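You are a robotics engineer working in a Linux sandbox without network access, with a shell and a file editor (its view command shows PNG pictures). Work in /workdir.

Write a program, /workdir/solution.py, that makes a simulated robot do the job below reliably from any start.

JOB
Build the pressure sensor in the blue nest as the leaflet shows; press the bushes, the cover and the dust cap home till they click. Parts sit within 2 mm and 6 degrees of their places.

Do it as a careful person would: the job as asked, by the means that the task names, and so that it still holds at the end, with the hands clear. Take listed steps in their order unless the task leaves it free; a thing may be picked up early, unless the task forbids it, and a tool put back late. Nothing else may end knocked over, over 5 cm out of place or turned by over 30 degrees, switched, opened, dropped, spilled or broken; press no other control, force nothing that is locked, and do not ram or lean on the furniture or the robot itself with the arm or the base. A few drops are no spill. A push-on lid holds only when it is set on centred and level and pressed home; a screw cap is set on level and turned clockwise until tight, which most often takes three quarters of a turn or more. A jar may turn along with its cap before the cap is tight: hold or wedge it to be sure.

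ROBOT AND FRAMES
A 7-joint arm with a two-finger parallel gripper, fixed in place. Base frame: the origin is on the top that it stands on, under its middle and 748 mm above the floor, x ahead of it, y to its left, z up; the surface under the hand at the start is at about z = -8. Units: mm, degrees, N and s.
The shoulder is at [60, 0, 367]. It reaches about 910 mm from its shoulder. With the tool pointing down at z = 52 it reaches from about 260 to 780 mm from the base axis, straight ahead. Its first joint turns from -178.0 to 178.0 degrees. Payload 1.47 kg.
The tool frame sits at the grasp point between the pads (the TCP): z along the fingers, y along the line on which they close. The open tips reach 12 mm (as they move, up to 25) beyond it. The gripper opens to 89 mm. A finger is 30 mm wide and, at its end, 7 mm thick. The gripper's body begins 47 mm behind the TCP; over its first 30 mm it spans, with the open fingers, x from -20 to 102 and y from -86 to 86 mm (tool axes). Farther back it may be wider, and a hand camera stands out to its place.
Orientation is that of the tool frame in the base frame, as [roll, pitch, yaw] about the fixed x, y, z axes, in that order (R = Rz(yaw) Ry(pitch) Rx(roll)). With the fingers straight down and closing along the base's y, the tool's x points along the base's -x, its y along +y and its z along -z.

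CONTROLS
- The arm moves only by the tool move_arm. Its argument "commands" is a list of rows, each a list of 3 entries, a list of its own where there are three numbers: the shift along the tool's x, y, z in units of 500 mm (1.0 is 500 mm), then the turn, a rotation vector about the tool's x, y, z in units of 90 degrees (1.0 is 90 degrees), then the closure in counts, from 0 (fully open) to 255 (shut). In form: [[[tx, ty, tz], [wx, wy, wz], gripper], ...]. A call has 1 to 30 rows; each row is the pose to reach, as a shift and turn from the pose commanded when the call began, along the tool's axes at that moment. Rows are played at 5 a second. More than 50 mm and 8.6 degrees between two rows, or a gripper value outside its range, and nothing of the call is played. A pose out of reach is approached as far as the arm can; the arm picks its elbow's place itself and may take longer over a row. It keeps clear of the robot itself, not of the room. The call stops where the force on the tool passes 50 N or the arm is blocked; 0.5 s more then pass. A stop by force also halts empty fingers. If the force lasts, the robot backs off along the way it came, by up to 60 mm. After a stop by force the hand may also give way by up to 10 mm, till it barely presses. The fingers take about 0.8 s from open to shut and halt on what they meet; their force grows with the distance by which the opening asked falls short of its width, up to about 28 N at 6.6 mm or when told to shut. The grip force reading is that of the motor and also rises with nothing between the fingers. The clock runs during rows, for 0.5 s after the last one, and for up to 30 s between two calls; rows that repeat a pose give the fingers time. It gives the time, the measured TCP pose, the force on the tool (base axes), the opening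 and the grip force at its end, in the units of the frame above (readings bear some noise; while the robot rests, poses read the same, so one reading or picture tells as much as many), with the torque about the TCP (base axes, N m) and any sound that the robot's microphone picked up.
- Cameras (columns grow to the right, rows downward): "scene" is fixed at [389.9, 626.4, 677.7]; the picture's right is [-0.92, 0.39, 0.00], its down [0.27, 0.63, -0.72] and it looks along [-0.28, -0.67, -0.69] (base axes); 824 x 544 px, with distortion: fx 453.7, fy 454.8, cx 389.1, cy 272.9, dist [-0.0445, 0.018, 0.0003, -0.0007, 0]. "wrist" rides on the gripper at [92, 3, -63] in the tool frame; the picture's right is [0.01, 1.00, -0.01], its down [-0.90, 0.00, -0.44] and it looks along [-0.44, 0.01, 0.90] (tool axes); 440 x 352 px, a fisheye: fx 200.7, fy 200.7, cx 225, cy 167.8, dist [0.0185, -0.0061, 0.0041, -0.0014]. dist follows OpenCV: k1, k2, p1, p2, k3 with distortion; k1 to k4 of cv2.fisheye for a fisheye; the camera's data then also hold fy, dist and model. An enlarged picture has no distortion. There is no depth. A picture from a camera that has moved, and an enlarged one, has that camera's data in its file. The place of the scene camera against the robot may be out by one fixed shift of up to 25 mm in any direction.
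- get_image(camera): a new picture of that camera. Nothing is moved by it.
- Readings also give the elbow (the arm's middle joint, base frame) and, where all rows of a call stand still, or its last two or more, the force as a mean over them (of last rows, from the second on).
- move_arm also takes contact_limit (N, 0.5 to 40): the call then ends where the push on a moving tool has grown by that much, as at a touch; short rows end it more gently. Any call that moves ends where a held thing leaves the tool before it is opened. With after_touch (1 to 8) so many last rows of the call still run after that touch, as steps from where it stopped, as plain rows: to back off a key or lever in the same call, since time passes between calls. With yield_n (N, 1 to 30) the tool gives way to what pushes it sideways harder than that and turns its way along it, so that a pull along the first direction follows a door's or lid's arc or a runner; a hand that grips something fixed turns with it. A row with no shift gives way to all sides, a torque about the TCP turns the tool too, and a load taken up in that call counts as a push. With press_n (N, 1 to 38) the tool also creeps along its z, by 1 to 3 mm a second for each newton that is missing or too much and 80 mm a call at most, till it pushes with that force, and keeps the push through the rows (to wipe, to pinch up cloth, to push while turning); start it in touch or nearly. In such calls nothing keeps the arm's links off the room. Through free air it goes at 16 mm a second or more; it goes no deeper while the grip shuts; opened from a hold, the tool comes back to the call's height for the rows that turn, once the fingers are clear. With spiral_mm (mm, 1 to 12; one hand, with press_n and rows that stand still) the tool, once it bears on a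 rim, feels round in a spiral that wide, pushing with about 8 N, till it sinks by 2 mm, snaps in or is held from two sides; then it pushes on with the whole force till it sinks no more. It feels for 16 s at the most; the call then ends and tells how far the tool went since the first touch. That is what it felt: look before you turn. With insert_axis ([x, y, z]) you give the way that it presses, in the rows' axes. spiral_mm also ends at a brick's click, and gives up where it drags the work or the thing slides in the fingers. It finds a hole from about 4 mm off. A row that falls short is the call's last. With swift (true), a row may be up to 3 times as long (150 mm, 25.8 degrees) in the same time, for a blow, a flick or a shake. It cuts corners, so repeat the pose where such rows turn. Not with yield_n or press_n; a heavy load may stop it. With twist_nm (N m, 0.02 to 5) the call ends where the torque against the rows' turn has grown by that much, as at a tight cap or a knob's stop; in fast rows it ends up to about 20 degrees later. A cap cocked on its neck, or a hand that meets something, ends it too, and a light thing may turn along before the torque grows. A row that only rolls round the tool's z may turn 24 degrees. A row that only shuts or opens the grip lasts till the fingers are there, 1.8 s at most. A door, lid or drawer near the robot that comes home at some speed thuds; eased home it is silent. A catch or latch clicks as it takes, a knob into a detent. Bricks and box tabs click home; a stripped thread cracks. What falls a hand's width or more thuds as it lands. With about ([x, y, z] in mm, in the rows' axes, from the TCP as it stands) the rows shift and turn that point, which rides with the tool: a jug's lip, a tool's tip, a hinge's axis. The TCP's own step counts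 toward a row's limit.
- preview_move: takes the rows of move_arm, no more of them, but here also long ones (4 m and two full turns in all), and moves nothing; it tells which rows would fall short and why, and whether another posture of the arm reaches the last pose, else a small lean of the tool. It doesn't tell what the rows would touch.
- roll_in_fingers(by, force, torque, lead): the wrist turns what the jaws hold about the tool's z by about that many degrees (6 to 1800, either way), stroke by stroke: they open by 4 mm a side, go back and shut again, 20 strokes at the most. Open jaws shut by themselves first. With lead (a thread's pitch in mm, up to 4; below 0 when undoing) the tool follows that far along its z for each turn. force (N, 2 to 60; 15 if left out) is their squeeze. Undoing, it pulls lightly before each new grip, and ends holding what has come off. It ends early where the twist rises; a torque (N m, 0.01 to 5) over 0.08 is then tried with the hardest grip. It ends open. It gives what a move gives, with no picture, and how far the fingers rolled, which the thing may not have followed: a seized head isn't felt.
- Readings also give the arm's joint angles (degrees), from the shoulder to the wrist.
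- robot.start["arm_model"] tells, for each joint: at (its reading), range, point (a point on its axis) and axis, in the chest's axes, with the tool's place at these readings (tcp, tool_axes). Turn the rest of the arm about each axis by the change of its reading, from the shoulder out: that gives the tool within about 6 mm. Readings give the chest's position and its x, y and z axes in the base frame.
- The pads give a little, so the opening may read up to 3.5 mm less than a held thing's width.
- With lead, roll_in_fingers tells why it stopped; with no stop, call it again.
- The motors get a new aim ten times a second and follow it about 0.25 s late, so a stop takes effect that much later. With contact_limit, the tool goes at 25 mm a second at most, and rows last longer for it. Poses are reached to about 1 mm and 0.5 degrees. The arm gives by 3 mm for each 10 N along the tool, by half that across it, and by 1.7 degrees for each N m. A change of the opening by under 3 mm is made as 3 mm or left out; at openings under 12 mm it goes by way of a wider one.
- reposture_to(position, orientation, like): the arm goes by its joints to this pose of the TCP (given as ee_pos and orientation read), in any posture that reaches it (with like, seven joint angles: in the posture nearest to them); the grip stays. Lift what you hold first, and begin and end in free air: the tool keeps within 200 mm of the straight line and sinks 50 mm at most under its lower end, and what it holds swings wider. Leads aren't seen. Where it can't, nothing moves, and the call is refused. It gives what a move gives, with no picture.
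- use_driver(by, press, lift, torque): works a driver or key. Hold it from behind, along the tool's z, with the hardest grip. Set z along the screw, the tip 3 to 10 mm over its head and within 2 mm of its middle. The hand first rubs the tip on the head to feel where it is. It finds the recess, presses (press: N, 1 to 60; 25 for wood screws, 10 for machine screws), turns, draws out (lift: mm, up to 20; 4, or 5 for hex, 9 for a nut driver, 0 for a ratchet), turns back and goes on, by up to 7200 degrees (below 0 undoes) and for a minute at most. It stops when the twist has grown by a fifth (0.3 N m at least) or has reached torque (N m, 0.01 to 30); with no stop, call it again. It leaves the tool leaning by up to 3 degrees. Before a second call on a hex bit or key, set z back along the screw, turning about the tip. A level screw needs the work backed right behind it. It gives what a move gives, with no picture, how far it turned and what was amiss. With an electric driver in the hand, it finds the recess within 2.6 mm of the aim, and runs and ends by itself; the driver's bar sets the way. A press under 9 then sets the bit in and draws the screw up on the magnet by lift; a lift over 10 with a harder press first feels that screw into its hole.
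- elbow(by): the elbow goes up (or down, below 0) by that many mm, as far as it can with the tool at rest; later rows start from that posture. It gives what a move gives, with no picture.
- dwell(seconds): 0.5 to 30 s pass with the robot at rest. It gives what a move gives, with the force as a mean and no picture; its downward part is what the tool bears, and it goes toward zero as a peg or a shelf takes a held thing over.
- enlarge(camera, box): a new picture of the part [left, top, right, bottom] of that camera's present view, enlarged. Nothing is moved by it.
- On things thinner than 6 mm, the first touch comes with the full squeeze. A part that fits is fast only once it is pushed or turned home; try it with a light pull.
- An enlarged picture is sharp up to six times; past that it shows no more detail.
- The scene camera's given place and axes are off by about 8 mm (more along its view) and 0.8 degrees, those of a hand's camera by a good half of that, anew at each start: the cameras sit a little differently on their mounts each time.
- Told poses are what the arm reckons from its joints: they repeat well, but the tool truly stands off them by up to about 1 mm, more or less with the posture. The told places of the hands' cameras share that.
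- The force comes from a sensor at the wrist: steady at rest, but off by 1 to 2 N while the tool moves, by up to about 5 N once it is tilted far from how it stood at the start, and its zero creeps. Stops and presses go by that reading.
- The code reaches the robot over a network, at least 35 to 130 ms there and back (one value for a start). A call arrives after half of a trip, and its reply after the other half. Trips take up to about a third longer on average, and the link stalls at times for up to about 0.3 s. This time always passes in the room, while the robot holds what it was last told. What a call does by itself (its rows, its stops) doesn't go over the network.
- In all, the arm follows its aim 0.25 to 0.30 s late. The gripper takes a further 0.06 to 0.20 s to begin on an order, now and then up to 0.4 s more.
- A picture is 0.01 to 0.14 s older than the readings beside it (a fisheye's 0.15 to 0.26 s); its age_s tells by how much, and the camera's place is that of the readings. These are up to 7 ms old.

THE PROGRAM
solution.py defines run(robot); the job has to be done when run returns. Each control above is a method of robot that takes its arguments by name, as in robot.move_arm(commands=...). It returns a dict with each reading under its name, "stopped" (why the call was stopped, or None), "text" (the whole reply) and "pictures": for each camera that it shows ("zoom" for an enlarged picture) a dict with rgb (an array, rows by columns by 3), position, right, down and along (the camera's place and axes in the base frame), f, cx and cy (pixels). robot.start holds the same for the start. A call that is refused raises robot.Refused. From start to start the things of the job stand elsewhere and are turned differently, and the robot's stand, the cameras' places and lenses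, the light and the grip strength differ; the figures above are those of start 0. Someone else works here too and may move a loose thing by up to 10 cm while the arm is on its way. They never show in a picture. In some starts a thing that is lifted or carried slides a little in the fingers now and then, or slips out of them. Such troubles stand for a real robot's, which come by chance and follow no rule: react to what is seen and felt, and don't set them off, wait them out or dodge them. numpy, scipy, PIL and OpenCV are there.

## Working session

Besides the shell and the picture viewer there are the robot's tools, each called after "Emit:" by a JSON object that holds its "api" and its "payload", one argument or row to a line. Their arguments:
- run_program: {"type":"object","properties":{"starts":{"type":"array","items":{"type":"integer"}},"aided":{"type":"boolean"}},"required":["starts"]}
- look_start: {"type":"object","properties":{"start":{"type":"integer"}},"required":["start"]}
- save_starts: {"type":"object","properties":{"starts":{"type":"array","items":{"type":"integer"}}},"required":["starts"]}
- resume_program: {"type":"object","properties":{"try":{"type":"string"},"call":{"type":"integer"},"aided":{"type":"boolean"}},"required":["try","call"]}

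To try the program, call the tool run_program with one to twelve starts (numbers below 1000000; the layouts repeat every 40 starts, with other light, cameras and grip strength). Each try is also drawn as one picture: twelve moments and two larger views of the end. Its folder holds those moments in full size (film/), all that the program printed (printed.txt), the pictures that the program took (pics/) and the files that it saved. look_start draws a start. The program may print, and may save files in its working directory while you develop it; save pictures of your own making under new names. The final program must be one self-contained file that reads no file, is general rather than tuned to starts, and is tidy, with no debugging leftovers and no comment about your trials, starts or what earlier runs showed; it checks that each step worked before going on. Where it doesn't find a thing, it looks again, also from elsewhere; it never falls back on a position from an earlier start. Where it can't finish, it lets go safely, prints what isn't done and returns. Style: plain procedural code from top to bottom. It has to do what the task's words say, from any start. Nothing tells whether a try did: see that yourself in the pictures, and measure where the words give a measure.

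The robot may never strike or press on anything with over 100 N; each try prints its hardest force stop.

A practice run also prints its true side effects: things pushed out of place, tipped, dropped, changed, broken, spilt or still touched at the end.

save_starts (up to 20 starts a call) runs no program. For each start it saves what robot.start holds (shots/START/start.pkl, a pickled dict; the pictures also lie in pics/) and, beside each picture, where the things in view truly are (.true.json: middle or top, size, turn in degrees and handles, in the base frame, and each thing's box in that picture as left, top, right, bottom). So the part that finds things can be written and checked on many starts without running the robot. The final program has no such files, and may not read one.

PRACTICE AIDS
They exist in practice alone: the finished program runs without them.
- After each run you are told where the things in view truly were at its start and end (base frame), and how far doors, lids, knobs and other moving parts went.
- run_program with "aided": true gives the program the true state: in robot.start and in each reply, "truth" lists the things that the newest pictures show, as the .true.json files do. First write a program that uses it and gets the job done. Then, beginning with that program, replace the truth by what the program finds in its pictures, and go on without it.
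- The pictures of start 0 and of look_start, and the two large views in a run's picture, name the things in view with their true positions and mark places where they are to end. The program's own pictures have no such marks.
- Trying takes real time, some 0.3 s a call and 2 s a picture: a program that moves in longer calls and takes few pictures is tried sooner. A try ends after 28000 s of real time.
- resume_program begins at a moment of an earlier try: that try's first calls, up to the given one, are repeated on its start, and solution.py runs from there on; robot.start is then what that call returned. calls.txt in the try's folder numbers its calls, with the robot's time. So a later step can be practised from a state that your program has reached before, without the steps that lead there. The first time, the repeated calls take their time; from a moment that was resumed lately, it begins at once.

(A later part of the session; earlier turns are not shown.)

```bash
cd /workdir && cat src/p3*.py src/p4*.py
```

```text
# ---------------------------------------------------------------- pictures

def camera_of(picture):
    """The camera's pose as the robot tells it."""
    axes = np.column_stack([picture["right"], picture["down"], picture["along"]])
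    return frame(picture["position"], Rotation.from_matrix(axes).as_rotvec(degrees=True))


def eye_of(picture):
    """The camera's pose with the measured error of its mount taken out."""
    return picture["told"] @ S["mount"]


def through_lens(lens, points):
    """Pixels of points in the camera's frame."""
    if lens.get("model") != "fisheye":
        return points[..., :2] / np.maximum(points[..., 2:], 1) * lens["f"] + (lens["cx"], lens["cy"])
    off = np.maximum(norm(points[..., :2], axis=-1, keepdims=True), 1e-9)
    angle = np.arctan2(off, points[..., 2:])
    bent = np.minimum(angle, 1.4) ** 2
    angle = angle * (1 + sum(k * bent ** (i + 1) for i, k in enumerate(lens["dist"])))
    return points[..., :2] / off * angle * (lens["f"], lens["fy"]) + (lens["cx"], lens["cy"])


def pixels_of(picture, points):
    return through_lens(picture, moved(inv(eye_of(picture)), points))


def sampled(image, pixels):
    return cv2.remap(image, pixels.astype(np.float32), None, cv2.INTER_LINEAR, borderMode=cv2.BORDER_REPLICATE)


def snap(point=None, radius=0.0):
    """A picture from the hand's camera: its whole view, or enlarged on a ball round a point."""
    if point is None:
        reply = S["robot"].get_image(camera="wrist")
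    else:
        seen = moved(inv(S["tool"] @ S["camera"] @ S["mount"]), point)
        size = np.array(S["lens"]["rgb"].shape[1::-1])
        half = int(np.clip(S["lens"]["f"] * np.arctan(radius / norm(seen)), 20, size[1] / 2))
        u, v = np.clip(through_lens(S["lens"], seen), half, size - half).astype(int).tolist()
        reply = S["robot"].enlarge(camera="wrist", box=[u - half, v - half, u + half, v + half])
    picture = dict(reply["pictures"]["wrist" if point is None else "zoom"])
    tool = frame(picture["position"] - (S["tool"] @ S["camera"])[:3, 3]) @ S["tool"]
    picture.update(told=camera_of(picture), hand=(hand_shape(S["width"]), tool))
    picture["smooth"] = cv2.GaussianBlur((picture["rgb"].astype(np.float32) / 255) ** 1.4, (0, 0), 0.8)
    picture["tint"] = (picture["smooth"] + 0.004) / (picture["smooth"].sum(2, keepdims=True) + 0.012) ** 0.75
    return picture


def stand_over(point, distance, turned=0.0, tilted=0.0):
    """Brings the camera that far from the point, where it sees it past the open fingers."""
    sight = moved(frame(turn=(0, -14, 0)), UP) * distance + (S["camera"] @ S["mount"])[:3, 3]
    points = moving_points()
    options = itertools.product((0, 30, -30, 60, -60, 90, -90, 130, -130), (0, 10, -10, 20, -20, 30, 40, 50))
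    for turn, tilt in sorted(options, key=lambda option: abs(option[0]) + 2 * abs(option[1])):
        pose = tool_frame(point, bearing(point - SHOULDER) + turned + turn, tilted + tilt) @ frame(-sight)
        eye = (pose @ S["camera"])[:3, 3]
        tall = [(S["shapes"][name], S["at"][name]) for name in ("robot", "leaflet") if name in S["at"]]
        if room_at(pose, points) > 16 and not hidden(np.array([point]), eye, tall)[0] and travel(pose):
            play([pose])
            return True
    return False


def top_view(picture, middle, half, step):
    """The picture as laid flat on the level of the middle: its colours, their places, and which are in view."""
    ticks = np.arange(-half, half, step)
    places = np.stack(np.meshgrid(ticks, ticks, 0.0), -1)[:, :, 0] + middle
    pixels = pixels_of(picture, places)
    inside = ((pixels > 0) & (pixels < np.array(picture["rgb"].shape[1::-1]) - 1)).all(-1)
    return sampled(picture["rgb"], pixels).astype(np.float32), places, inside


def outline(picture, form, pose, others=(), step=4.0):
    """Points on the edges of a shape that the picture can show: in its frame, as pixels, and their normals."""
    points, normals = [], []
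    for number, corners in enumerate(form["solids"] + form["loops"] + form["creases"]):
        pixels = pixels_of(picture, moved(pose, corners))
        order = np.arange(len(corners))
        if number < len(form["solids"]):
            order = cv2.convexHull(pixels.astype(np.float32), returnPoints=False).ravel()
        after = np.roll(order, -1)
        edges = pixels[after] - pixels[order]
        lengths = norm(edges, axis=1)
        ends = np.r_[0, np.cumsum(lengths)]
        along = np.arange(step / 2, min(ends[-1], 5000), step)
        i = np.searchsorted(ends, along) - 1
        share = ((along - ends[i]) / lengths[i])[:, None]
        points.append(corners[order[i]] * (1 - share) + corners[after[i]] * share)
        normals.append(edges[i, ::-1] * (1, -1) / lengths[i, None])
    points, normals = np.vstack(points), np.vstack(normals)
    places = moved(pose, points)
    pixels = pixels_of(picture, places)
    seen = ((pixels > 4) & (pixels < np.array(picture["rgb"].shape[1::-1]) - 5)).all(1)
    seen &= ~hidden(places, eye_of(picture)[:3, 3], [(form, pose)] + list(others))
    return points[seen], pixels[seen], normals[seen]


def nearest_edges(image, pixels, normals, reach):
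    """How far along each normal the likeliest edge lies, and whether there is one."""
    ticks = np.arange(-reach - 1, reach + 1.01, 0.5)
    lines = pixels[:, None] + normals[:, None] * ticks[:, None]
    across = normals[:, None, ::-1] * (1, -1)
    profile = sum(sampled(image, lines + across * side) for side in (-1.5, 0, 1.5)) / 3
    slope = 0.36 * norm(profile[:, 2:] - profile[:, :-2], axis=2) / (profile.mean((1, 2))[:, None] + 0.005) ** 0.64
    before, here, after, ticks = slope[:, :-2], slope[:, 1:-1], slope[:, 2:], ticks[2:-2]
    merit = ((here >= after) & (here > before)) * np.sqrt(here) * np.exp(-1.4 * (ticks / reach) ** 2)
    best = (np.arange(len(pixels)), merit.argmax(1))
    bend = np.minimum(before[best] - 2 * here[best] + after[best], -1e-9)
    return ticks[best[1]] + 0.25 * (before[best] - after[best]) / bend, (merit[best] > 0) & (here[best] > 0.012)


def adjust(views, spread, reaches):
    """Finds the small unknowns, of that spread, which lay shapes on the edges in pictures.

    A view is a picture, a shape, a function from the unknowns to its pose, and what may hide it.
    """
    spread = np.array(spread, float)
    unknowns = np.zeros(len(spread))
    for reach in reaches:
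        slopes, misses = [np.zeros((0, len(spread)))], [np.zeros(0)]
        for picture, form, place, others in views:
            points, pixels, normals = outline(picture, form, place(unknowns), others)
            if len(points) > 5:
                miss, found = nearest_edges(picture[form["layer"] if reach > 3 else "smooth"], pixels, normals, reach)
                nudged = [pixels_of(picture, moved(place(unknowns + 0.001 * nudge), points)) - pixels
                          for nudge in np.diag(spread)]
                slopes.append(1000 * (np.array(nudged) * normals).sum(2).T[found])
                misses.append(miss[found])
        slopes, misses = np.vstack(slopes), np.concatenate(misses)
        change = np.zeros(len(spread))
        for _ in range(12):
            weighted = slopes.T * 0.5 / (1 + ((slopes @ change - misses) / (0.25 * reach)) ** 2)
            change = np.linalg.solve(weighted @ slopes + np.eye(len(spread)), weighted @ misses - unknowns / spread)
        unknowns = unknowns + change * spread
    return unknowns


def edge_field(image, blur):
    """For each pixel the doubled direction across the edge there, of length up to 1 for a clear one."""
    dx, dy = (cv2.Sobel(image ** 0.36, cv2.CV_32F, i, 1 - i, scale=0.125) for i in (1, 0))
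    xx, yy, xy = (cv2.GaussianBlur(product.sum(2), (0, 0), blur) for product in (dx * dx, dy * dy, dx * dy))
    floor = 2 * np.median(xx + yy) + 0.008 ** 2
    return np.dstack([xx - yy, 2 * xy]) / (xx + yy + floor)[..., None]


def doubled(normals):
    return np.column_stack([normals[:, 0] ** 2 - normals[:, 1] ** 2, 2 * normals[:, 0] * normals[:, 1]])


def borne_out(picture, form, pose, others, layer):
    """For each point on the edges of a shape, whether the picture has such an edge there."""
    _, pixels, normals = outline(picture, form, pose, [picture["hand"]] + list(others))
    if len(pixels) < 12:
        return np.zeros(1000, bool)
    if layer + " field" not in picture:
        picture[layer + " field"] = edge_field(picture[layer], 0.8)
    miss, found = nearest_edges(picture[layer], pixels, normals, 3)
    aligned = (sampled(picture[layer + " field"], pixels[None])[0] * doubled(normals)).sum(1) > 0.5
    return found & aligned & (abs(miss) < 1.5)


def likeness(picture, form, pose, others=()):
    """The share of a shape's plain edges that the picture bears out."""
    return float(borne_out(picture, {**form, "creases": []}, pose, others, "smooth").mean())


def evidence(picture, form, pose, others=()):
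    """How much speaks for a pose: the edges borne out, less a part of all that should show."""
    return sum((borne_out(picture, form, pose, others, layer) - 0.3).sum() for layer in {"smooth", form["layer"]})


def refine(picture, form, pose, spread, others=(), reaches=(6, 4, 3, 2)):
    """The pose nearby that fits the picture; spread is for its shifts and turns along the base's axes."""
    def place(unknowns):
        return frame(pose[:3, 3] + unknowns[:3], unknowns[3:]) @ frame(-pose[:3, 3]) @ pose
    return place(adjust([(picture, form, place, [picture["hand"]] + list(others))], spread, reaches))


def best_fit(picture, form, pose, spread, others):
    """Refines a pose from several sides, since a fit can catch on the wrong one of two edges that run alongside."""
    fits = [refine(picture, form, pose, spread, others, (10, 8, 6, 4, 3, 2))]
    fits += [refine(picture, form, frame(shift) @ start, spread, others, (4, 3, 2))
             for start in (pose, fits[0]) for shift in circle(0, 0, 1.3, 0)[::4]]
    return max(fits, key=lambda fit: evidence(picture, form, fit, others))


def match(picture, form, guesses, reach, spread, others=(), keep=5):
    """Slides each guessed pose by up to reach mm on its level; gives the likeness and pose of the best fit."""
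    eye = eye_of(picture)
    pixel = max(moved(inv(eye) @ guesses[0], form["middle"])[2], 50) / picture["f"]
    shrink = min(1.0, pixel / min(form["size"] / 64, 1.0))
    span = int(reach / pixel * shrink) + 1
    small = cv2.resize(picture[form["layer"]], None, fx=shrink, fy=shrink, interpolation=cv2.INTER_AREA)
    field = np.pad(edge_field(small, 0.8), ((span, span + 1), (span, span + 1), (0, 0)))
    windows = np.lib.stride_tricks.sliding_window_view(field, (2 * span + 1, 2 * span + 1), (0, 1))
    ranked = []
    for guess in guesses:
        _, pixels, normals = outline(picture, form, guess, [picture["hand"]] + list(others), 2.5 / shrink)
        if len(pixels) > 12:
            u, v = ((pixels + 0.5) * shrink).astype(int).T
            score = np.tensordot(doubled(normals).astype(np.float32), windows[v, u], 2) / len(pixels) ** 0.5
            shift = (np.array(np.unravel_index(score.argmax(), score.shape))[::-1] - span) / shrink
            middle = moved(guess, form["middle"])
            ray = eye[:3, :3] @ np.r_[pixels_of(picture, middle) + shift - (picture["cx"], picture["cy"]), picture["f"]]
            there = eye[:3, 3] + ray * (middle[2] - eye[2, 3]) / ray[2]
            ranked.append((score.max(), frame(there - middle) @ guess))
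    ranked.sort(key=lambda entry: -entry[0])
    fits = [refine(picture, form, pose, spread, others, (2 + 2 / shrink, 2 + 1 / shrink, 3, 2))
            for _, pose in ranked[:keep]] or guesses[:1]
    pose = max(fits, key=lambda fit: evidence(picture, form, fit, others))
    return likeness(picture, form, pose, others), pose


# ---------------------------------------------------------------- the bench

def blueness(colours):
    return (colours[..., 2] - colours[..., 0]) / (colours[..., 2] + colours[..., 0] + 20.0)


def nest_in(picture, middle, half):
    """Where a nest of nominal size would stand to look as it does in the picture, or None."""
    step = half / 200
    colours, places, inside = top_view(picture, middle, half, step)
    blue = blueness(colours)
    mask = (blue > np.median(blue[inside & (colours.min(2) > 90)]) + 0.17) & inside
    eye = eye_of(picture)[:3, 3]
    best = (0.45, None)
    for contour in cv2.findContours(mask.astype(np.uint8), cv2.RETR_EXTERNAL, cv2.CHAIN_APPROX_NONE)[0]:
        (u, v), sides, angle = cv2.minAreaRect(contour)
        ratios = np.sort(sides) * step / (128, 160)
        if (abs(ratios - 1.03) < 0.22).all():
            centre = eye + (places[int(v), int(u)] - eye) / ratios.mean()
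            for yaw in np.array([0, 180]) + angle + 90 * (sides[0] < sides[1]):
                view = picture if half < 200 else snap(centre, 120)
                pose = refine(view, S["shapes"]["nest"], frame(centre, (0, 0, yaw)), (9, 9, 20, 0.5, 0.5, 4),
                              reaches=(16, 12, 8, 6, 4, 3, 2))
                best = max(best, (likeness(view, S["shapes"]["nest"], pose), pose), key=lambda entry: entry[0])
    return best[1]


def find_nest():
    """Looks down on the bench from one side after another till the nest shows."""
    for radius, side in itertools.product((330, 480), (10, 55, -40, 95, -85)):
        pose = tool_frame(polar(radius, side, 340), side)
        if travel(pose):
            play([pose])
            picture = snap()
            nest = nest_in(picture, polar(radius + 50, side, 8), 450)
            if nest is not None:
                eye = eye_of(picture)[:3, 3]
                nest[:3, 3] = eye + (nest[:3, 3] - eye) * (eye[2] - 8) / (eye[2] - nest[2, 3])
                S["at"]["nest"] = frame(nest[:3, 3], (0, 0, bearing(nest[:3, 0])))
                return True
    return False


def find_leaflet():
    """Finds the leaflet's easel behind the nest by its three dark blue pictures, to keep clear of it."""
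    nest = S["at"]["nest"]
    S["at"]["leaflet"] = nest @ frame((0, 330, -12))
    poses = np.array([nest @ frame((x, y, -12), (0, 0, yaw))
                      for x in range(-240, 241, 8) for y in range(250, 491, 8) for yaw in range(-21, 22, 3)])
    face = frame((0, -97, 0), (63.7, 0, 0))
    plates = np.array([(-147, 231, 0), (49, 52, 0), (150, 52, 0)])[:, None]
    for x, tilt in ((0, 60), (-120, 50), (120, 50)):
        point = moved(nest, (x, 270, 130))
        if stand_over(point, 400, wrapped(bearing(nest[:3, 1]) - bearing(point - SHOULDER)), tilt):
            picture = snap()
            blue = blueness(picture["rgb"].astype(np.float32))
            blue = cv2.GaussianBlur(np.clip(blue - np.median(blue), 0.1, 0.3), (0, 0), 1.5)
            contrast = 0
            for sign, size in ((1, (33, 20, 0)), (-1, (50, 40, 0))):
                probes = moved(face, plates + circle(0, 0, 1, 0)[::2] * size).reshape(-1, 3)
                pixels = pixels_of(picture, probes @ poses[:, :3, :3].swapaxes(1, 2) + poses[:, None, :3, 3])
                contrast += sign * sampled(blue, pixels).reshape(-1, 3, 16).mean(2)
            score = contrast.mean(1) + contrast.min(1)
            if score.max() > 0.09:
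                S["at"]["leaflet"] = poses[score.argmax()]
                return True
    return False


def fit_mount(pictures):
    """Finds the camera's mount, the nest's pose and the parts' scale from views of the nest."""
    nest, form, marks = S["at"]["nest"], S["shapes"]["nest"], rectangle(-60, 60, -60, 60, 0)
    sights = [(picture, nest_in(picture, nest[:3, 3], 160)) for picture in pictures]
    sights = [(picture, seen) for picture, seen in sights if seen is not None]
    if len(sights) < 4:
        return False

    def nest_pose(x):
        return nest @ frame(x[6:9], (0, 0, x[9]))

    def misses(x):
        return np.ravel([moved(p["told"] @ frame(x[:3], x[3:6]), moved(inv(p["told"]) @ seen, marks) * (1 + x[10]))
                         - moved(nest_pose(x), marks * (1 + x[10])) for p, seen in sights])

    def as_told(told, change):
        x = rough + change
        return told @ inv(frame(x[:3], x[3:6])) @ inv(told) @ nest_pose(x) @ np.diag([1 + x[10]] * 3 + [1])

    rough = least_squares(misses, np.zeros(11), loss="soft_l1").x
    views = [(p, form, functools.partial(as_told, p["told"]), [p["hand"]]) for p, _ in sights]
    fine = rough + adjust(views, [3] * 3 + [1] * 3 + [3] * 3 + [1, 0.02], (6, 4, 3, 2, 2))
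    S.update(mount=frame(fine[:3], fine[3:6]), scale=1 + fine[10], shapes=draw_shapes(1 + fine[10]))
    S["at"]["nest"] = nest_pose(fine)
    print("CAL", (fine - rough).round(2), fine.round(3), [round(likeness(p, S["shapes"]["nest"], S["at"]["nest"]), 2) for p, _ in sights])  # DEV
    return all(likeness(p, S["shapes"]["nest"], S["at"]["nest"]) > 0.4 for p, _ in sights)


def calibrate():
    """Looks at the nest from several sides, then ties the heights seen to the fingertips by a touch on it."""
    middle = S["at"]["nest"][:3, 3]
    S.update(mount=np.eye(4), shapes=draw_shapes(1.0))
    views = ((230, 0, 35), (340, 0, 0), (230, -90, 0), (230, 90, 0), (190, 0, 0))
    if not fit_mount([snap(middle, 125) for view in views if stand_over(middle, *view)]):
        return False
    middle = S["at"]["nest"][:3, 3]
    S["table"] = middle[2] - 12 * S["scale"]
    touch = tool_frame(middle + UP * fingertip(0), bearing(middle - SHOULDER))
    open_to(0)
    if not travel(raised(touch, 25)) or not glide(raised(touch, 5)) or glide(raised(touch, -6), 1, contact_limit=2.5):
        return False
    play([S["aim"]] * 6, press_n=4)
    error = S["tool"][2, 3] - touch[2, 3]
    print("TOUCH", round(error, 2))  # DEV
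    glide(raised(touch, 40))
    S["mount"] = inv(S["camera"]) @ frame(-UP * error) @ S["camera"] @ S["mount"]
    S["at"]["nest"] = raised(S["at"]["nest"], error)
    S["table"] += error
    return True


def begin(robot):
    S.clear()
    S.update(robot=robot, arm=robot.start["arm_model"], lens=robot.start["pictures"]["wrist"], mount=np.eye(4),
             shapes=draw_shapes(1.0), at={"robot": np.eye(4)}, table=0.0, held=None, closure=None, done=[], tried=[],
             seated=False)
    note(robot.start)
    S["aim"] = S["tool"].copy()
    S["camera"] = inv(S["tool"]) @ camera_of(S["lens"])
    open_to(WIDE)
```

```bash
cd /workdir && cat src/p5*.py
```

```text
# ---------------------------------------------------------------- finding the parts

def shape_of(name):
    return S["shapes"][kind_of(name)]


def middle_of(name):
    return moved(S["at"][name], shape_of(name)["middle"])


def level_at(point):
    """The height of the bench, the tray or the nest under a point."""
    for name, half, top in (("tray", (125, 70), 8), ("nest", (80, 64), 0)):
        if name in S["at"] and (abs(moved(inv(S["at"][name]), point)[:2]) < np.multiply(half, S["scale"])).all():
            return S["at"][name][2, 3] + top * S["scale"]
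    return S["table"]


def surface_behind(point, eye, *but):
    """Where the line of sight through a point meets the bench or what stands on it."""
    heights = S["table"] + np.arange(90, -0.1, -0.5)
    points = eye + np.outer((heights - eye[2]) / (point[2] - eye[2]), point - eye)
    behind = hidden(points, eye, surroundings("robot", "leaflet", *but))
    return points[behind.argmax() if behind.any() else -1]


def resting(kind, attitude, point, level):
    """The pose of a part in that attitude which rests on the level with its middle over the point."""
    form, turn = S["shapes"][kind], frame(turn=turn_of(attitude))
    x, y, _ = point - moved(turn, form["middle"])
    return frame((x, y, level - moved(turn, form["corners"])[:, 2].min())) @ turn


def grown(mask, size):
    return cv2.dilate(mask.astype(np.uint8), np.ones((size, size), np.uint8)) > 0


def blots_in(picture, middle, half):
    """Coloured and dark patches that may be parts, each as a place and the kinds that it may be."""
    colours, places, inside = top_view(picture, np.r_[middle[:2], S["table"] + 12], half, 2.0)
    eye = eye_of(picture)[:3, 3]

    def behind(things):
        mask = hidden(places[::2, ::2].reshape(-1, 3), eye, things).reshape(inside[::2, ::2].shape)
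        mask = cv2.resize(mask.astype(np.uint8), inside.shape[::-1], interpolation=cv2.INTER_NEAREST)
        return grown(mask, 9)

    inside &= ~behind([picture["hand"]] + [(shape_of(name), S["at"][name]) for name in ("robot", "leaflet")])
    if inside.sum() < 500:
        return []
    nest = behind([(shape_of("nest"), raised(S["at"]["nest"], 8))])
    colours = cv2.GaussianBlur(colours / np.median(colours[inside & ~nest], 0), (0, 0), 0.7)
    hue, saturation, value = cv2.split(cv2.cvtColor(colours, cv2.COLOR_RGB2HSV))
    blots = []
    for centre, least, join in ((128, 0.25, 4), (218, 0.33, 6), (28, 0.33, 2)):
        mask = inside & (saturation > least) & (abs(wrapped(hue - centre)) < 48) & ~(nest & (centre == 218))
        count, labels = cv2.connectedComponents(grown(mask, join).astype(np.uint8))
        for blot in (mask & (labels == label) for label in range(1, count)):
            if 18 < blot.sum() < 1200:
                tint = centre + np.median(wrapped(hue[blot] - centre))
                kinds = [kind for kind in HUES if abs(tint - HUES[kind]) < (20 if centre < 90 else 45)]
                points = places[blot]
                ends = np.array_split(points[points[:, points.std(0).argmax()].argsort()], 2)
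                pair = centre < 90 and np.ptp(points, axis=0).max() > 36
                blots += [(part.mean(0), kinds) for part in (ends if pair else [points])]
    plain = inside & ~nest & ~grown(saturation > 0.33, 3)
    light = np.log(np.minimum(value, 1.15) + 0.03)
    dark = cv2.morphologyEx(light * plain, cv2.MORPH_BLACKHAT, np.ones((51, 51), np.uint8))
    rough = cv2.morphologyEx(light, cv2.MORPH_GRADIENT, np.ones((3, 3), np.uint8))
    dark, rough = (cv2.GaussianBlur(np.minimum(layer, 0.5) * plain, (0, 0), 13) for layer in (dark, rough))
    peaks = (dark == cv2.dilate(dark, np.ones((25, 25), np.uint8))) & (dark > 0.14) & (rough > 0.075)
    return blots + [(place, ["housing", "cover"]) for place in places[peaks]]


def recognise(picture, kind, place, reach):
    """The likeness, or 0 if it is not there, and the pose of a part near the place: upright, tumbled or propped up."""
    form, eye = S["shapes"][kind], eye_of(picture)[:3, 3]
    others = [(shape_of(name), S["at"][name]) for name in ["nest"] + S["done"]]
    level = surface_behind(place, eye, *[name for name in STEPS if kind_of(name) == kind])[2]
    if kind in STANDS and "tray" not in S["at"]:
        level = S["table"] + STANDS[kind][2] * S["scale"]
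    point = eye + (place - eye) * np.clip((level + form["middle"][2] - eye[2]) / (place[2] - eye[2]), 0.7, 1.4)

    def fit(angle):
        leans = [frame(turn=moved(spin(side), (angle, 0, 0))) for side in range(0, PERIODS[kind] * bool(angle % 180) or 1, 90)]
        guesses = [resting(kind, spin(yaw) @ leaning, point, level)
                   for leaning in leans for yaw in range(0, 360 if angle % 180 else PERIODS[kind] or 1, 6)]
        return match(picture, form, guesses, reach, (3, 3, 5, 4, 4, 4) if angle else (3, 3, 5, 0.3, 0.3, 4), others)[1]

    handled = S["done"] or S["tried"]
    fits = [fit(angle) for angle in (0,) + (LEANS[kind] if handled or kind in HUES else ())]
    if handled and max(likeness(picture, form, pose, others) for pose in fits) < 0.75:
        fits += [fit(angle) for angle in (15, 35, 60)]
    pose = max(fits, key=lambda pose: evidence(picture, form, pose, others) * (1.15 if lean(pose) < 3 else 1))
    print("   rec", picture["id"], kind, [(round(lean(f)), round(likeness(picture, form, f), 2), round(evidence(picture, form, f))) for f in fits])  # DEV
    share = likeness(picture, form, pose, others)
    enough = 0.71 if lean(pose) > 5 else 0.6
    return share * (share > enough and in_view(picture, kind, pose, others)), pose


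def in_view(picture, kind, pose, others):
    """Whether a part at this pose is on top of the bench, shows enough, and has its colour in the picture."""
    form = S["shapes"][kind]
    if moved(pose, form["corners"])[:, 2].min() < S["table"] - 8:
        return False
    _, pixels, normals = outline(picture, form, pose, [picture["hand"]] + others)
    if len(pixels) <= 0.3 * len(outline(picture, form, pose, [picture["hand"]])[1]):
        return False
    inward = pixels_of(picture, moved(pose, form["middle"])) - pixels
    probes = pixels + np.array([-3 * normals, 3 * normals] if kind in HUES else [0.15 * inward, 0.4 * inward])
    hue, saturation, value = cv2.split(cv2.cvtColor(sampled(picture["smooth"], probes), cv2.COLOR_RGB2HSV))
    if kind in HUES:
        return ((abs(wrapped(hue - HUES[kind])) < 45) & (saturation > 0.35)).any(0).mean() > 0.3
    return ((saturation < 0.5) | (value < 0.04)).mean() > 0.65


def examine(place, kinds, reach):
    """Whether a close picture of a place shows a part of one of these kinds; it is noted if it was missing."""
    picture = snap(place, reach + 0.5 * max(shape_of(kind)["size"] for kind in kinds))
    share, pose, kind = max((recognise(picture, kind, place, reach) + (kind,) for kind in kinds), key=lambda fit: fit[0])
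    names = [name for name in STEPS if kind_of(name) == kind]
    missing = [name for name in names if name not in S["at"]]
    if missing and share and all(norm((S["at"][name] - pose)[:2, 3]) > 12 for name in names if name in S["at"]):
        S["at"][missing[0]] = pose
        report(missing[0], [picture], share)  # DEV
    return share > 0


def search(point, turned=0):
    """Looks over the bench round a point and notes the parts that were not known there."""
    point = polar(np.clip(radius_of(point), 260, 720), np.clip(bearing(point - SHOULDER), -100, 105), S["table"])
    if not stand_over(point, 400, turned):
        return
    picture = snap(point, 230)
    eye = eye_of(picture)[:3, 3]
    for place, kinds in blots_in(picture, point, 320):
        names = [name for name in STEPS if kind_of(name) in kinds]
        known = [name for name in names if name in S["at"]]
        gaps = [norm(np.cross(middle_of(name) - eye, place - eye)) / norm(place - eye) - 0.5 * shape_of(name)["size"]
                for name in known]
        if known != names and min(gaps, default=99) > 3:
            # Shadows can draw a dark patch well off its part.
            for reach in (35, 70) if "housing" in kinds else (20,):
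                if examine(place, kinds, reach):
                    break


def search_anew(point):
    """Forgets the parts on the bench round a point, since they may have been moved, and looks for them again."""
    for name in STEPS:
        if name in S["at"] and norm(middle_of(name) - point) < 120 < norm(middle_of(name) - middle_of("nest")):
            del S["at"][name]
    search(point)


def find_tray():
    """Finds the kitting tray from the soft parts that it holds."""
    guesses = []
    for a, b in itertools.combinations([name for name in STANDS if name in S["at"]], 2):
        turn = spin(bearing(middle_of(b) - middle_of(a)) - bearing(np.subtract(STANDS[b], STANDS[a])))
        x, y, _ = middle_of(a) - moved(turn, STANDS[a]) * S["scale"]
        guesses.append(frame((x, y, S["table"])) @ turn)
    for tilt in (0, 25):
        if guesses and "tray" not in S["at"] and stand_over(guesses[0][:3, 3], 280, 0, tilt):
            share, pose = match(snap(guesses[0][:3, 3], 150), shape_of("tray"), guesses, 5, (3, 3, 0.2, 0.1, 0.1, 3))
            print("TRAY", round(share, 2))  # DEV
            if share > 0.4:
                S["at"]["tray"] = pose


def search_bench(names, turned=0):
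    """Goes over the bench, patch by patch, till these parts are found."""
    patches = ((300, -110), (300, 110), (0, 110), (0, -110), (-280, 40), (-280, -150), (460, 0), (150, 0), (-150, 0),
               (-430, 100), (150, -240), (150, 220), (-150, 220), (460, 220), (460, -220))
    for x, y in patches:
        if any(name not in S["at"] for name in names):
            search(moved(S["at"]["nest"], (x, y, 0)), turned)
    return all(name in S["at"] for name in names)


def neighbours(*names):
    """What may hide some of these parts."""
    return surroundings(*names, "robot", "leaflet", "tray")


def close_up(name, margin=4):
    return snap(middle_of(name), 0.6 * shape_of(name)["size"] + margin)


def levelled(pose):
    return frame(pose[:3, 3], (0, 0, bearing(pose[:3, 0])))


def slid_to(picture, pose, height):
    """A pose moved along the line of sight to that height."""
    ray = pose[:3, 3] - eye_of(picture)[:3, 3]
    return frame(ray * (height - pose[2, 3]) / ray[2]) @ pose


def fit_upright(picture, form, pose, level, others):
    """Fits an upright part that rests on a known level; its size in the picture has a say in its height."""
    pose = best_fit(picture, form, slid_to(picture, levelled(pose), level), (1, 1, 1, 0.01, 0.01, 1), others)
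    pose = slid_to(picture, pose, level + np.clip((pose[2, 3] - level) / 2, -0.35, 0.35))
    return refine(picture, form, pose, (1, 1, 0.001, 0.01, 0.01, 1), others, (4, 3, 2))


def in_nest(pose):
    return bool(norm((pose[:3, 3] - middle_of("nest"))[:2]) < 60)


def second_thoughts(picture, kind, pose, others):
    """A pose that fits clearly better than this poor fit, if there is one: nearer, farther, or in another attitude."""
    form = S["shapes"][kind]
    fits = []
    for tilt in [(0, 0, 0)] + list(circle(0, 0, 11, 0)[::8]) * in_nest(pose):
        depths = [slid_to(picture, pose @ frame(turn=tilt), pose[2, 3] + rise) for rise in range(-15, 16, 3)]
        fits.append(best_fit(picture, form, match(picture, form, depths, 4, FREE, others)[1], FREE, others))
    found, tumbled = recognise(picture, kind, moved(pose, form["middle"]), 14)
    best = max(fits + [tumbled] * bool(found), key=lambda fit: evidence(picture, form, fit, others))
    return best if evidence(picture, form, best, others) > 1.15 * evidence(picture, form, pose, others) else pose


def sight(name):
    """Fits a part's pose to a close picture of it.  True if it is there."""
    kind, form, others = kind_of(name), shape_of(name), neighbours(name)
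    entry = STEPS[name][2] * in_nest(S["at"][name])
    picture = close_up(name, 6 + 0.3 * entry)
    guesses = [raised(S["at"][name], height) for height in np.arange(0, entry + 2, 3)]
    pose = best_fit(picture, form, match(picture, form, guesses, 8, FREE, others)[1], FREE, others)
    if likeness(picture, form, pose, others) < (0.8 if kind in HUES else 0.6) or lean(pose) > 25:
        pose = second_thoughts(picture, kind, pose, others)
    turned = [refine(picture, form, pose @ spin(turn), FREE, others) for turn in range(90, PERIODS[kind], 90)]
    pose = max([pose] + turned, key=lambda fit: evidence(picture, form, fit, others))
    share = likeness(picture, form, pose, others)
    level = min(level_at(pose[:3, 3]), S["table"] + 15 * S["scale"], key=lambda z: abs(z - pose[2, 3]))
    if S["seated"] and in_nest(pose):
        # Fewer of its edges show once it is home, so that pose needs less evidence.
        seat = nearest_seat(name, pose)
        home = fit_upright(picture, form, seat, seat[2, 3], others)
        if evidence(picture, form, home, others) > 0.75 * evidence(picture, form, pose, others):
            pose = home
    elif lean(pose) < 7 and abs(pose[2, 3] - level) < 5 and not in_nest(pose):
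        upright = fit_upright(picture, form, pose, level, others)
        if likeness(picture, form, upright, others) > share - 0.12:
            pose = upright
    if not PERIODS[kind]:
        pose = pose @ spin(-turn_of(inv(S["at"][name]) @ pose)[2])
    there = share > 0.5 and in_view(picture, kind, pose, others)
    if there:
        S["at"][name] = pose
    report(name, [picture], share)  # DEV
    return there


def locate(name):
    """Finds a part: where it was last seen, else round that spot, else on the nest or anywhere on the bench."""
    for turned in (0, 30, -60, 90, 0):
        places = [seats_of(name)[0][:3, 3]] + list(moved(S["at"]["nest"], rectangle(-50, 50, -40, 40, 5)))
        if name in S["at"]:
            places.insert(0, middle_of(name))
            if any(stand_over(places[0], 170, *view) and sight(name) for view in ((turned, -15), (turned + 50, 5))):
                return True
            del S["at"][name]
            search_anew(places[0])
        for place in places:
            if name not in S["at"] and stand_over(place, 300, turned):
                examine(place, [kind_of(name)], 48)
        search_bench([name], turned)
    return False
```

```bash
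cd /workdir && sed -n 1,420p src/p6*.py
```

```text
# ---------------------------------------------------------------- planning

def seats_of(name, heading=None):
    """The poses in which a part is home; a round one is turned as the heading says, or every way."""
    parent, place = STEPS[name][:2]
    seat = S["at"][parent] @ frame(np.multiply(place, S["scale"]))
    period = PERIODS[kind_of(name)]
    if not period and heading is not None:
        return [seat @ spin(heading - bearing(seat[:3, 0]))]
    return [seat @ spin(turn) for turn in range(0, 360, period or 15)]


def nearest_seat(name, pose):
    return min(seats_of(name, bearing(pose[:3, 0])), key=lambda seat: norm(turn_of(inv(seat) @ pose)))


def misfit(name):
    """A part's seat, and the part's pose in that seat as it is seen from here."""
    pose = S["at"][name]
    seat = nearest_seat(name, pose)
    return seat, inv(see_seat(name, seat) if norm((seat - pose)[:2, 3]) < 8 else seat) @ pose


def awkwardness(tool, opening, things):
    """What it costs to bring the open hand down to this pose, or infinity where it cannot be done."""
    points = moved(raised(tool, 2), hand_points(opening))
    if points[:, 2].min() < S["table"] + 0.3:
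        return np.inf
    room = clearance(points, things, 6)
    if room < 0.8 or clearance(points, [(shape_of("leaflet"), S["at"]["leaflet"])]) < 15:
        return np.inf
    beside = clearance(np.vstack([points, points + 9 * UP]), [(shape_of("robot"), S["at"]["robot"])], 15)
    if beside < 2.5 or posture(tool) is None or posture(backed(tool, LIFT)) is None:
        return np.inf
    tried = sum(norm((tool - other)[:3, 3]) < 13 and norm(turn_of(inv(other) @ tool)) < 20 for other in S["tried"])
    twist = abs(wrapped(bearing(tool[:3, 1]) + 90 - bearing(tool[:3, 3] - SHOULDER)))
    return twist / 45 + 4 / room + (15 - beside) / 3 + 20 * (beside < 6) + 4 * tried


def slant(tool):
    """What it costs that the fingers do not point straight down."""
    return 20 * (1 + tool[2, 2])


def grips_on(name, tilts):
    """Yields the ways in which the fingers can close on a part: cost, the tool's pose, and the width there."""
    for rank, (spot, depth, width, headings) in enumerate(GRIPS[kind_of(name)]):
        spot, depth, width = (np.multiply(value, S["scale"]) for value in (spot, depth, width))
        for heading, tilt in itertools.product(headings, tilts):
            axes = S["at"][name] @ tool_frame(spot, heading, tilt)
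            if abs(axes[2, 1]) > 0.45 or axes[2, 2] > -0.4:
                continue
            # Tilted fingers best take the part near their lower corner, and less deep if that corner needs the room.
            for share, shallow in itertools.product((1, 0.5, 0), (0, 0.5, 1)) if tilt else [(0, 0)]:
                corner, less = share * np.clip(30 * axes[2, 0], -12, 12), shallow * (depth - 1.75)
                tool = axes @ frame((corner, 0, depth - less - fingertip(width)))
                yield slant(tool) + 3 * shallow + rank // 2 + rank / 10, tool, width


def holds_on(name, grips):
    """The handiest of these grips that can be made: cost, the part's pose in the tool, width and opening."""
    holds, things, others = [], surroundings(), surroundings(name)
    for cost, tool, width in sorted(grips, key=lambda grip: grip[0]):
        if cost == np.inf or len(holds) > 120:
            break
        closing = moved(tool, hand_points(width + 2))
        if clearance(closing, [(shape_of(name), S["at"][name])]) <= 0 or clearance(closing + UP, others, 1) <= 0:
            continue
        for gap in (11, 6):
            opening = max(width + gap, 12.5)
            total = cost + awkwardness(tool, opening, things) + 10 / gap
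            if total < np.inf:
                holds.append((total, inv(tool) @ S["at"][name], width, opening))
                break
    return sorted(holds, key=lambda hold: hold[0])


def best_seat(name, grasp, width):
    """The cost and pose of the seat that is handiest for a part held like this."""
    let_go = max(STEPS[name][3], 0) * S["scale"]
    things = surroundings(name, "ring")
    return min(((awkwardness(raised(seat @ inv(grasp), let_go), max(width + 6, 12.5), things), seat)
                for seat in seats_of(name)), key=lambda option: option[0])


def free_spots(name, point):
    """Places on the bench with room for a part and the fingers, the nearest to the point first."""
    spots = [moved(S["at"]["nest"], (x, y, 0)) for x in range(-360, 481, 30) for y in range(-210, 211, 30)]
    spots = [np.r_[spot[:2], S["table"]] for spot in spots if 330 < radius_of(spot) < 580 and abs(bearing(spot)) < 80]
    reach = 0.5 * shape_of(name)["size"] + 35
    disc = np.vstack([circle(0, 0, radius, 1) for radius in np.arange(reach, 0, -9)])
    things = surroundings(name)
    spots = [spot for spot in spots if clearance(spot + disc, things, 6) > 5]
    return sorted(spots, key=lambda spot: norm(spot - point))[:12:2]


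def fall(name, grasp, attitude):
    """How far over the bench a part held like this, in that attitude, still is when the hand reaches the bench."""
    up = (attitude @ inv(grasp))[2]
    hand = (np.reshape(hand_boxes(20), (-1, 3, 2)) * up[:3, None]).min(2).sum(1).min() + up[3]
    return max(moved(attitude, shape_of(name)["corners"])[:, 2].min() - hand, 0)


def release(name, grasp, angle):
    """The cost and the attitude in which a part held like this is best let go, to settle gently at that lean."""
    options, slack = [(np.inf, None)], 27 if angle else SLACKS[kind_of(name)]
    for share, side in itertools.product(np.linspace(0, 1, 4), (1, -1)):
        attitude = frame(turn=side * (angle + share * slack) * grasp[1, :3])
        height = fall(name, grasp, attitude)
        if height < 7:
            options.append((slant(attitude @ inv(grasp)) + 1.5 * height + 6 * share ** 2, attitude))
    return min(options, key=lambda option: option[0])


def places_for(name, grasp, opening, angle, spots):
    """Yields the poses on these spots in which a part held like this can be let go, to settle at that lean."""
    things, (cost, attitude) = surroundings(name), release(name, grasp, angle)
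    for spot, turn in itertools.product(spots, (0, 30, -30, 60, -60, 90, -90, 135, -135, 180)) if cost < np.inf else ():
        handy = spin(turn + bearing(spot - SHOULDER) - bearing(middle_of("nest") - SHOULDER)) @ S["at"]["nest"]
        place = resting(kind_of(name), handy @ attitude, spot, S["table"] + fall(name, grasp, attitude))
        if awkwardness(place @ inv(grasp), opening, things) < 4.6:
            yield place


def ways_down(name, angles):
    """Yields ways to set a part down on the bench at one of these leans, the handiest first: a hold and a place."""
    for angle in angles:
        spots = free_spots(name, middle_of(name))
        grips = [(cost + release(name, inv(tool) @ S["at"][name], angle)[0], tool, width)
                 for cost, tool, width in grips_on(name, range(-180, 180, 10))]
        for hold in holds_on(name, grips)[:20]:
            for place in places_for(name, hold[1], hold[3], angle, spots):
                yield hold, place


def leans_of(name):
    return (0,) + LEANS[kind_of(name)]


def way_on(name):
    """A hold that takes a part straight home, with no place; else a hold and a place that right it; else None."""
    leaning = lean(S["at"][name])
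    for tilts in ((0,), (10, -10, 20, -20)) if leaning < 30 else ():
        holds = holds_on(name, grips_on(name, tilts))
        options = [(hold[0] + best_seat(name, *hold[1:3])[0], hold) for hold in holds[:24]]
        cost, hold = min(options + [(np.inf, None)], key=lambda option: option[0])
        if cost < 20:
            return hold, None
    return next(ways_down(name, [angle for angle in leans_of(name) if angle < leaning - 25]), None)


def plan_for(name):
    """The way on for a part, or else a hold and a place from which there is one; None if it cannot be gripped."""
    pose, plan = S["at"][name], way_on(name)
    if plan:
        return plan
    plans = list(itertools.islice(ways_down(name, [angle for angle in leans_of(name) if angle < lean(pose) + 40]), 40))
    for plan in plans + plans[:1]:
        S["at"][name] = plan[1]
        if way_on(name):
            break
    S["at"][name] = pose
    return plan


# ---------------------------------------------------------------- handling

def gripping():
    return S["width"] > 0.8 and S["reply"]["gripper_force"] > 0.8


def holding():
    """Whether the part is still between the fingers; if not, it is noted as lying under them."""
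    if S["held"] and (abs(S["width"] - S["grip width"]) > 2 or "left the tool" in str(S["reply"]["stopped"])):
        play([S["aim"]] * 4)
    if S["held"] and not gripping():
        name, pose = S["held"], S["tool"] @ S["grasp"]
        below = surface_behind(pose[:3, 3], pose[:3, 3] + 500 * UP)
        print("LOST", name, S["width"], pose[:3, 3].round())  # DEV
        S["at"][name], S["held"] = resting(kind_of(name), pose, below, below[2]), None
        glide(raised(S["aim"], 30), 5)
        open_to(60)
    return bool(S["held"])


def pick(name, hold):
    """Grips a part and lifts it.  True if the fingers got hold of it."""
    _, grasp, width, opening = hold
    S["tried"].append(S["at"][name] @ inv(grasp))
    open_to(opening)
    if not travel(backed(S["tried"][-1], LIFT)):
        return False
    play([S["aim"]])
    if not sight(name):
        return False
    tool = S["at"][name] @ inv(grasp)
    if norm(turn_of(inv(S["aim"]) @ tool)) > 15:
        return False
    glide(backed(tool, LIFT))
    if glide(backed(tool, 5), 4, contact_limit=4):
        if not glide(tool, 1.2, contact_limit=3) and width > 6:
            glide(raised(S["aim"], 0.8))
    print("  at grip", S["reply"]["ft_force"], (S["tool"] - tool)[2, 3].round(2), "slant", round(180 - lean(tool)))  # DEV
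    if (inv(S["tool"]) @ tool)[2, 3] < 3:
        # A rubber ring that is squashed flat creeps out, and fingers that shut from wide apart dip toward the bench.
        open_to(0.58 * width if name in RUBBER else width - 9 if width > 27 else 0)
        play([S["aim"]])
        print("  grip", round(width, 1), S["width"], (inv(tool) @ S["tool"])[:3, 3].round(1))  # DEV
        if gripping() and (name in RUBBER or S["width"] > width - 3.8) and S["width"] < width + 1.2:
            S.update({"held": name, "grasp": inv(S["tool"]) @ S["at"].pop(name), "grip width": width})
            S["grasp"][1, 3] = grasp[1, 3]
        else:
            open_to(opening)
    if not S["held"] or glide(raised(S["aim"], 11), 4):
        glide(raised(backed(tool, LIFT - 11), 11), 12)
    return bool(S["held"])


def let_go():
    """Opens the fingers a little and draws them up and away."""
    S["at"][S["held"]] = S["tool"] @ S["grasp"]
    S["held"] = None
    open_to(max(S["grip width"], S["width"], 6) + 6.5)
    glide(raised(S["aim"], 10), 4)
    glide(raised(S["aim"], LIFT - 10))


def squashed():
    return S["held"] in RUBBER and S["width"] < S["grip width"] - 2


def held_shape():
    """The shape of the held part; a rubber ring is as narrow as the fingers have made it."""
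    if not squashed():
        return shape_of(S["held"])
    return joined([(shape_of(S["held"]), inv(S["grasp"]) @ np.diag([1, S["width"] / S["grip width"], 1, 1]) @ S["grasp"])])


def see_held():
    """Fits the held part's pose in the tool to a picture, also where it has slid or swung.  True if it fits."""
    form = held_shape()
    picture = snap(moved(S["tool"] @ S["grasp"], form["middle"]), 0.6 * form["size"] + 8)
    tool = picture["hand"][1]
    pinch = tool @ frame((0, 0, fingertip(S["width"]) - 4))

    def shifted(pose, by):
        return pinch @ frame(by[:3], by[3:]) @ inv(pinch) @ pose

    def fitted(pose, spread, reaches):
        view = (picture, form, functools.partial(shifted, pose), [picture["hand"]])
        return shifted(pose, adjust([view], spread, reaches))

    def best_near(pose, spread):
        fits = [fitted(shifted(pose, (x, y, 0, 0, 0, 0)), spread, (4, 3, 2))
                for x in (-1.2, 0, 1.2) for y in (-0.8, 0, 0.8)]
        return max(fits + [fitted(pose, spread, (14, 10, 6, 4, 3, 2))], key=lambda fit: evidence(picture, form, fit))

    before = tool @ S["grasp"]
    pose = best_near(before, (1, 0.5, 0.3, 0.5, 1, 1))
    guesses = [shifted(before, (0, 0, z, 0, turn, 0)) for z in range(-9, 13, 3) for turn in range(-25, 26, 5)]
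    slide = inv(pinch) @ match(picture, form, guesses, 16, (2, 2, 2, 2, 2, 2))[1] @ inv(before) @ pinch
    slid = best_near(shifted(before, (slide[0, 3], 0, slide[2, 3], 0, turn_of(slide)[1], 0)), (1, 0.5, 1, 0.5, 1.5, 1))
    picture["both"] = [(fit, evidence(picture, form, fit)) for fit in (pose, slid)]  # DEV
    if evidence(picture, form, slid) > 1.15 * evidence(picture, form, pose):
        pose = slid
    share = likeness(picture, form, pose)
    change = inv(pinch) @ pose @ inv(before) @ pinch  # DEV
    print("  held", picture["id"], np.r_[change[:3, 3], turn_of(change)].round(2), round(share, 2))  # DEV
    mark(picture, S["held"], pose)  # DEV
    if share > 0.45:
        S["grasp"] = inv(tool) @ pose
    return share > 0.45


def see_seat(name, seat):
    """The seat as it is seen from here, next to the held part, by a fit of all that it belongs to."""
    names = S["done"] if STEPS[name][0] in ("housing", "board") else STEPS[name][:1]
    pose = S["at"][names[0]]
    form = joined([(shape_of(other), inv(pose) @ S["at"][other]) for other in names])
    others = neighbours(*names) + [(shape_of(name), S["tool"] @ S["grasp"])] * bool(S["held"])
    picture = snap(moved(seat, (0, 0, STEPS[name][2])), 0.5 * shape_of(name)["size"] + 32)
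    seen = fit_upright(picture, form, pose, pose[2, 3], others)
    share = likeness(picture, form, seen, others)
    print("  seat", picture["id"], (S["tool"][:3, :3].T @ (seen - pose)[:3, 3]).round(2), turn_of(seen @ inv(pose))[2].round(2), round(share, 2))  # DEV
    mark(picture, names[0], seen)  # DEV
    return seen @ inv(pose) @ seat if share > 0.3 else seat


def insert(name):
    """Sets the held part into its seat and lets go.  True if it went in."""
    entry, lowest, enough = np.multiply(STEPS[name][2:], S["scale"])
    if squashed():
        # It cannot enter, but it springs back round and drops on as the fingers open.
        lowest, enough = entry, entry + 2
    _, seat = best_seat(name, S["grasp"], S["grip width"])
    if not travel(raised(seat @ inv(S["grasp"]), entry + 28)) or not holding():
        return False
    seen = see_held()
    if lean(seat @ inv(S["grasp"]) @ inv(S["aim"])) > 12 or best_seat(name, S["grasp"], S["grip width"])[0] == np.inf:
        return False
    glide(raised(seat @ inv(S["grasp"]), entry + 28))
    glide(raised(seat @ inv(S["grasp"]), entry + 4), 5, contact_limit=4)
    for x, y in ((0, 0), (0, 0), (1, 0), (-1, 0), (0, 1), (0, -1)):
        if not holding():
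            return False
        seen = see_held() or seen
        tool = see_seat(name, seat) @ inv(S["grasp"]) @ frame((x, y, 0))
        # A part that cannot be made out in the fingers is gripped anew a few times before it is fitted by feel.
        if norm(turn_of(inv(S["aim"]) @ tool)) > 12 or not seen and len(S["tried"]) < 4:
            break
        glide(raised(tool, entry + 2), contact_limit=4)
        glide(raised(tool, lowest), 1.2, contact_limit=3)
        off = inv(tool) @ S["tool"]  # DEV
        print("  down", (x, y), off[:3, 3].round(2), turn_of(off).round(1), S["reply"]["ft_force"])  # DEV
        if holding() and enough < S["tool"][2, 3] - tool[2, 3] < entry + 3 and name not in STANDS:
            play([S["aim"]] * 3, press_n=6, spiral_mm=2.5)
            off = inv(tool) @ S["tool"]  # DEV
            print("  spiral", off[:3, 3].round(2), turn_of(off).round(1), S["reply"]["ft_force"])  # DEV
        if not holding():
            return False
        if S["tool"][2, 3] - tool[2, 3] < enough:
            let_go()
            S["at"][name] = seat
            return True
        glide(raised(S["aim"], max(entry + 4 + tool[2, 3] - S["aim"][2, 3], 4)), 3)
        S["aim"] = S["tool"].copy()
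    glide(raised(S["aim"], 24))
    return False


def set_down(place):
    """Sets the held part down on the bench: at this place, or else wherever it can be done."""
    for _ in range(4):
        if not holding():
            return
        if place is not None:
            S["tried"].append(place @ inv(S["grasp"]))
            if travel(raised(S["tried"][-1], LIFT)) and holding():
                see_held()
                tool = place @ inv(S["grasp"])
                if glide(raised(tool, 30), contact_limit=4) and glide(raised(tool, 6), 4, contact_limit=4):
                    glide(raised(tool, -8), 1.2, contact_limit=3)
                if holding():
                    let_go()
                    search_anew(place[:3, 3])
        if holding():
            name, grasp, spots = S["held"], S["grasp"], free_spots(S["held"], S["tool"][:3, 3])
            place = next((place for angle in leans_of(name)
                          for place in places_for(name, grasp, S["grip width"] + 6, angle, spots)), None)


def square_up(name):
    """Nudges the gasket square over its seat between the fingers, across and lengthwise, without squeezing it."""
    seat = seats_of(name)[0]
    for width, headings in ((50.3 * S["scale"], (90, -90)), (64.3 * S["scale"], (0, 180))):
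        tool = min((seat @ tool_frame(UP * (2 + fingertip(width)), heading) for heading in headings),
                   key=lambda tool: awkwardness(tool, width, surroundings(name)))
        open_to(width + 20)
        if not travel(raised(tool, 30)):
            return
        play([S["aim"]])
        if glide(see_seat(name, seat) @ inv(seat) @ tool, 2, contact_limit=3):
            for gap in (16, 12, 8, 4, 0, 8):
                open_to(width + gap)
                print("  square", round(width, 1), S["width"], S["reply"]["gripper_force"], S["reply"]["ft_force"])  # DEV
        glide(raised(S["aim"], 30), 8)
    S["at"][name] = seat


def push(floor, most, clicking):
    """Pushes down, harder and harder, till there is a click or the tool bears firmly at the floor height."""
    outward = moved(spin(bearing(S["aim"][:3, 3] - SHOULDER)), (1, 0, 0))
    start, force = S["aim"].copy(), 0.0
    origin = S["tool"]  # DEV
    for _ in range(50):
        if force > most - 2.5 or (S["seated"] if clicking else force > 14 and S["tool"][2, 3] < floor + 1):
            break
        start[2, 3] = S["aim"][2, 3] - GIVE_UP * 3
        play([frame(-GIVE_OUT * (force + 3) * outward) @ start] * 3)
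        force = S["reply"]["ft_force"][2]
        print("  press", round(S["tool"][2, 3] - floor, 2), (inv(origin) @ S["tool"])[:2, 3].round(1), S["reply"]["ft_force"], S["seated"], S["width"])  # DEV
        if "limit" in str(S["reply"]["stopped"]):
            break
    if not clicking:
        S["seated"] = abs(S["tool"][2, 3] - floor + 0.5) < 1.5
    glide(raised(S["tool"], 2), 2)
    if S["reply"]["ft_force"][2] > 2:
        glide(raised(S["aim"], GIVE_UP * S["reply"]["ft_force"][2] + 1), 2)
    print("  ease", round(S["tool"][2, 3] - floor, 2), (inv(origin) @ S["tool"])[:2, 3].round(1), S["reply"]["ft_force"], S["width"])  # DEV


def stiffness(tool):
    """What it costs that the arm is folded so tightly that it would not cushion the end of a click."""
    joints = posture(tool)
    return 0 if joints is None else 2 * max(joints[3] - 168, 0)


def press(name):
    """Presses a part that has entered its seat down with the fingertips."""
    seat, pose, clicking = seats_of(name)[0], S["at"][name], kind_of(name) in CLICKING
    top = moved(inv(seat) @ pose, shape_of(name)["corners"])[:, 2].max()
    tipping = bearing(pose[:3, 2] if lean(pose) > 5 else seat[:3, 3] - SHOULDER)
    for height, opening, headings, most in PUSHES[kind_of(name)]:
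        height, opening = height * S["scale"], opening * S["scale"]
        if top < height - 3:
            continue
        tools = [seat @ tool_frame(UP * height, heading, tilt) @ frame((14 * np.sign(tilt), 0, -fingertip(opening)))
                 for heading in headings for tilt in (0, 12, -12, 20, -20)]
        if name == "seal" and opening:
            # A ring can tip between two fingers, but not toward one of them.
            tools = [tool for tool in tools if abs(wrapped(bearing(tool[:3, 1]) - tipping, 180)) < 16]
        tool = min(tools, key=lambda tool: awkwardness(tool, opening, surroundings(name)) + 20 * slant(tool)
                   + clicking * stiffness(tool))
        clear = max(top, STEPS[name][2] * S["scale"] * bool(opening)) - height + 3
        S["tried"].append(tool)
        open_to(opening)
        if not travel(raised(tool, clear + 17)):
            return
        if glide(raised(tool, clear), 4, contact_limit=4):
            if opening:
```

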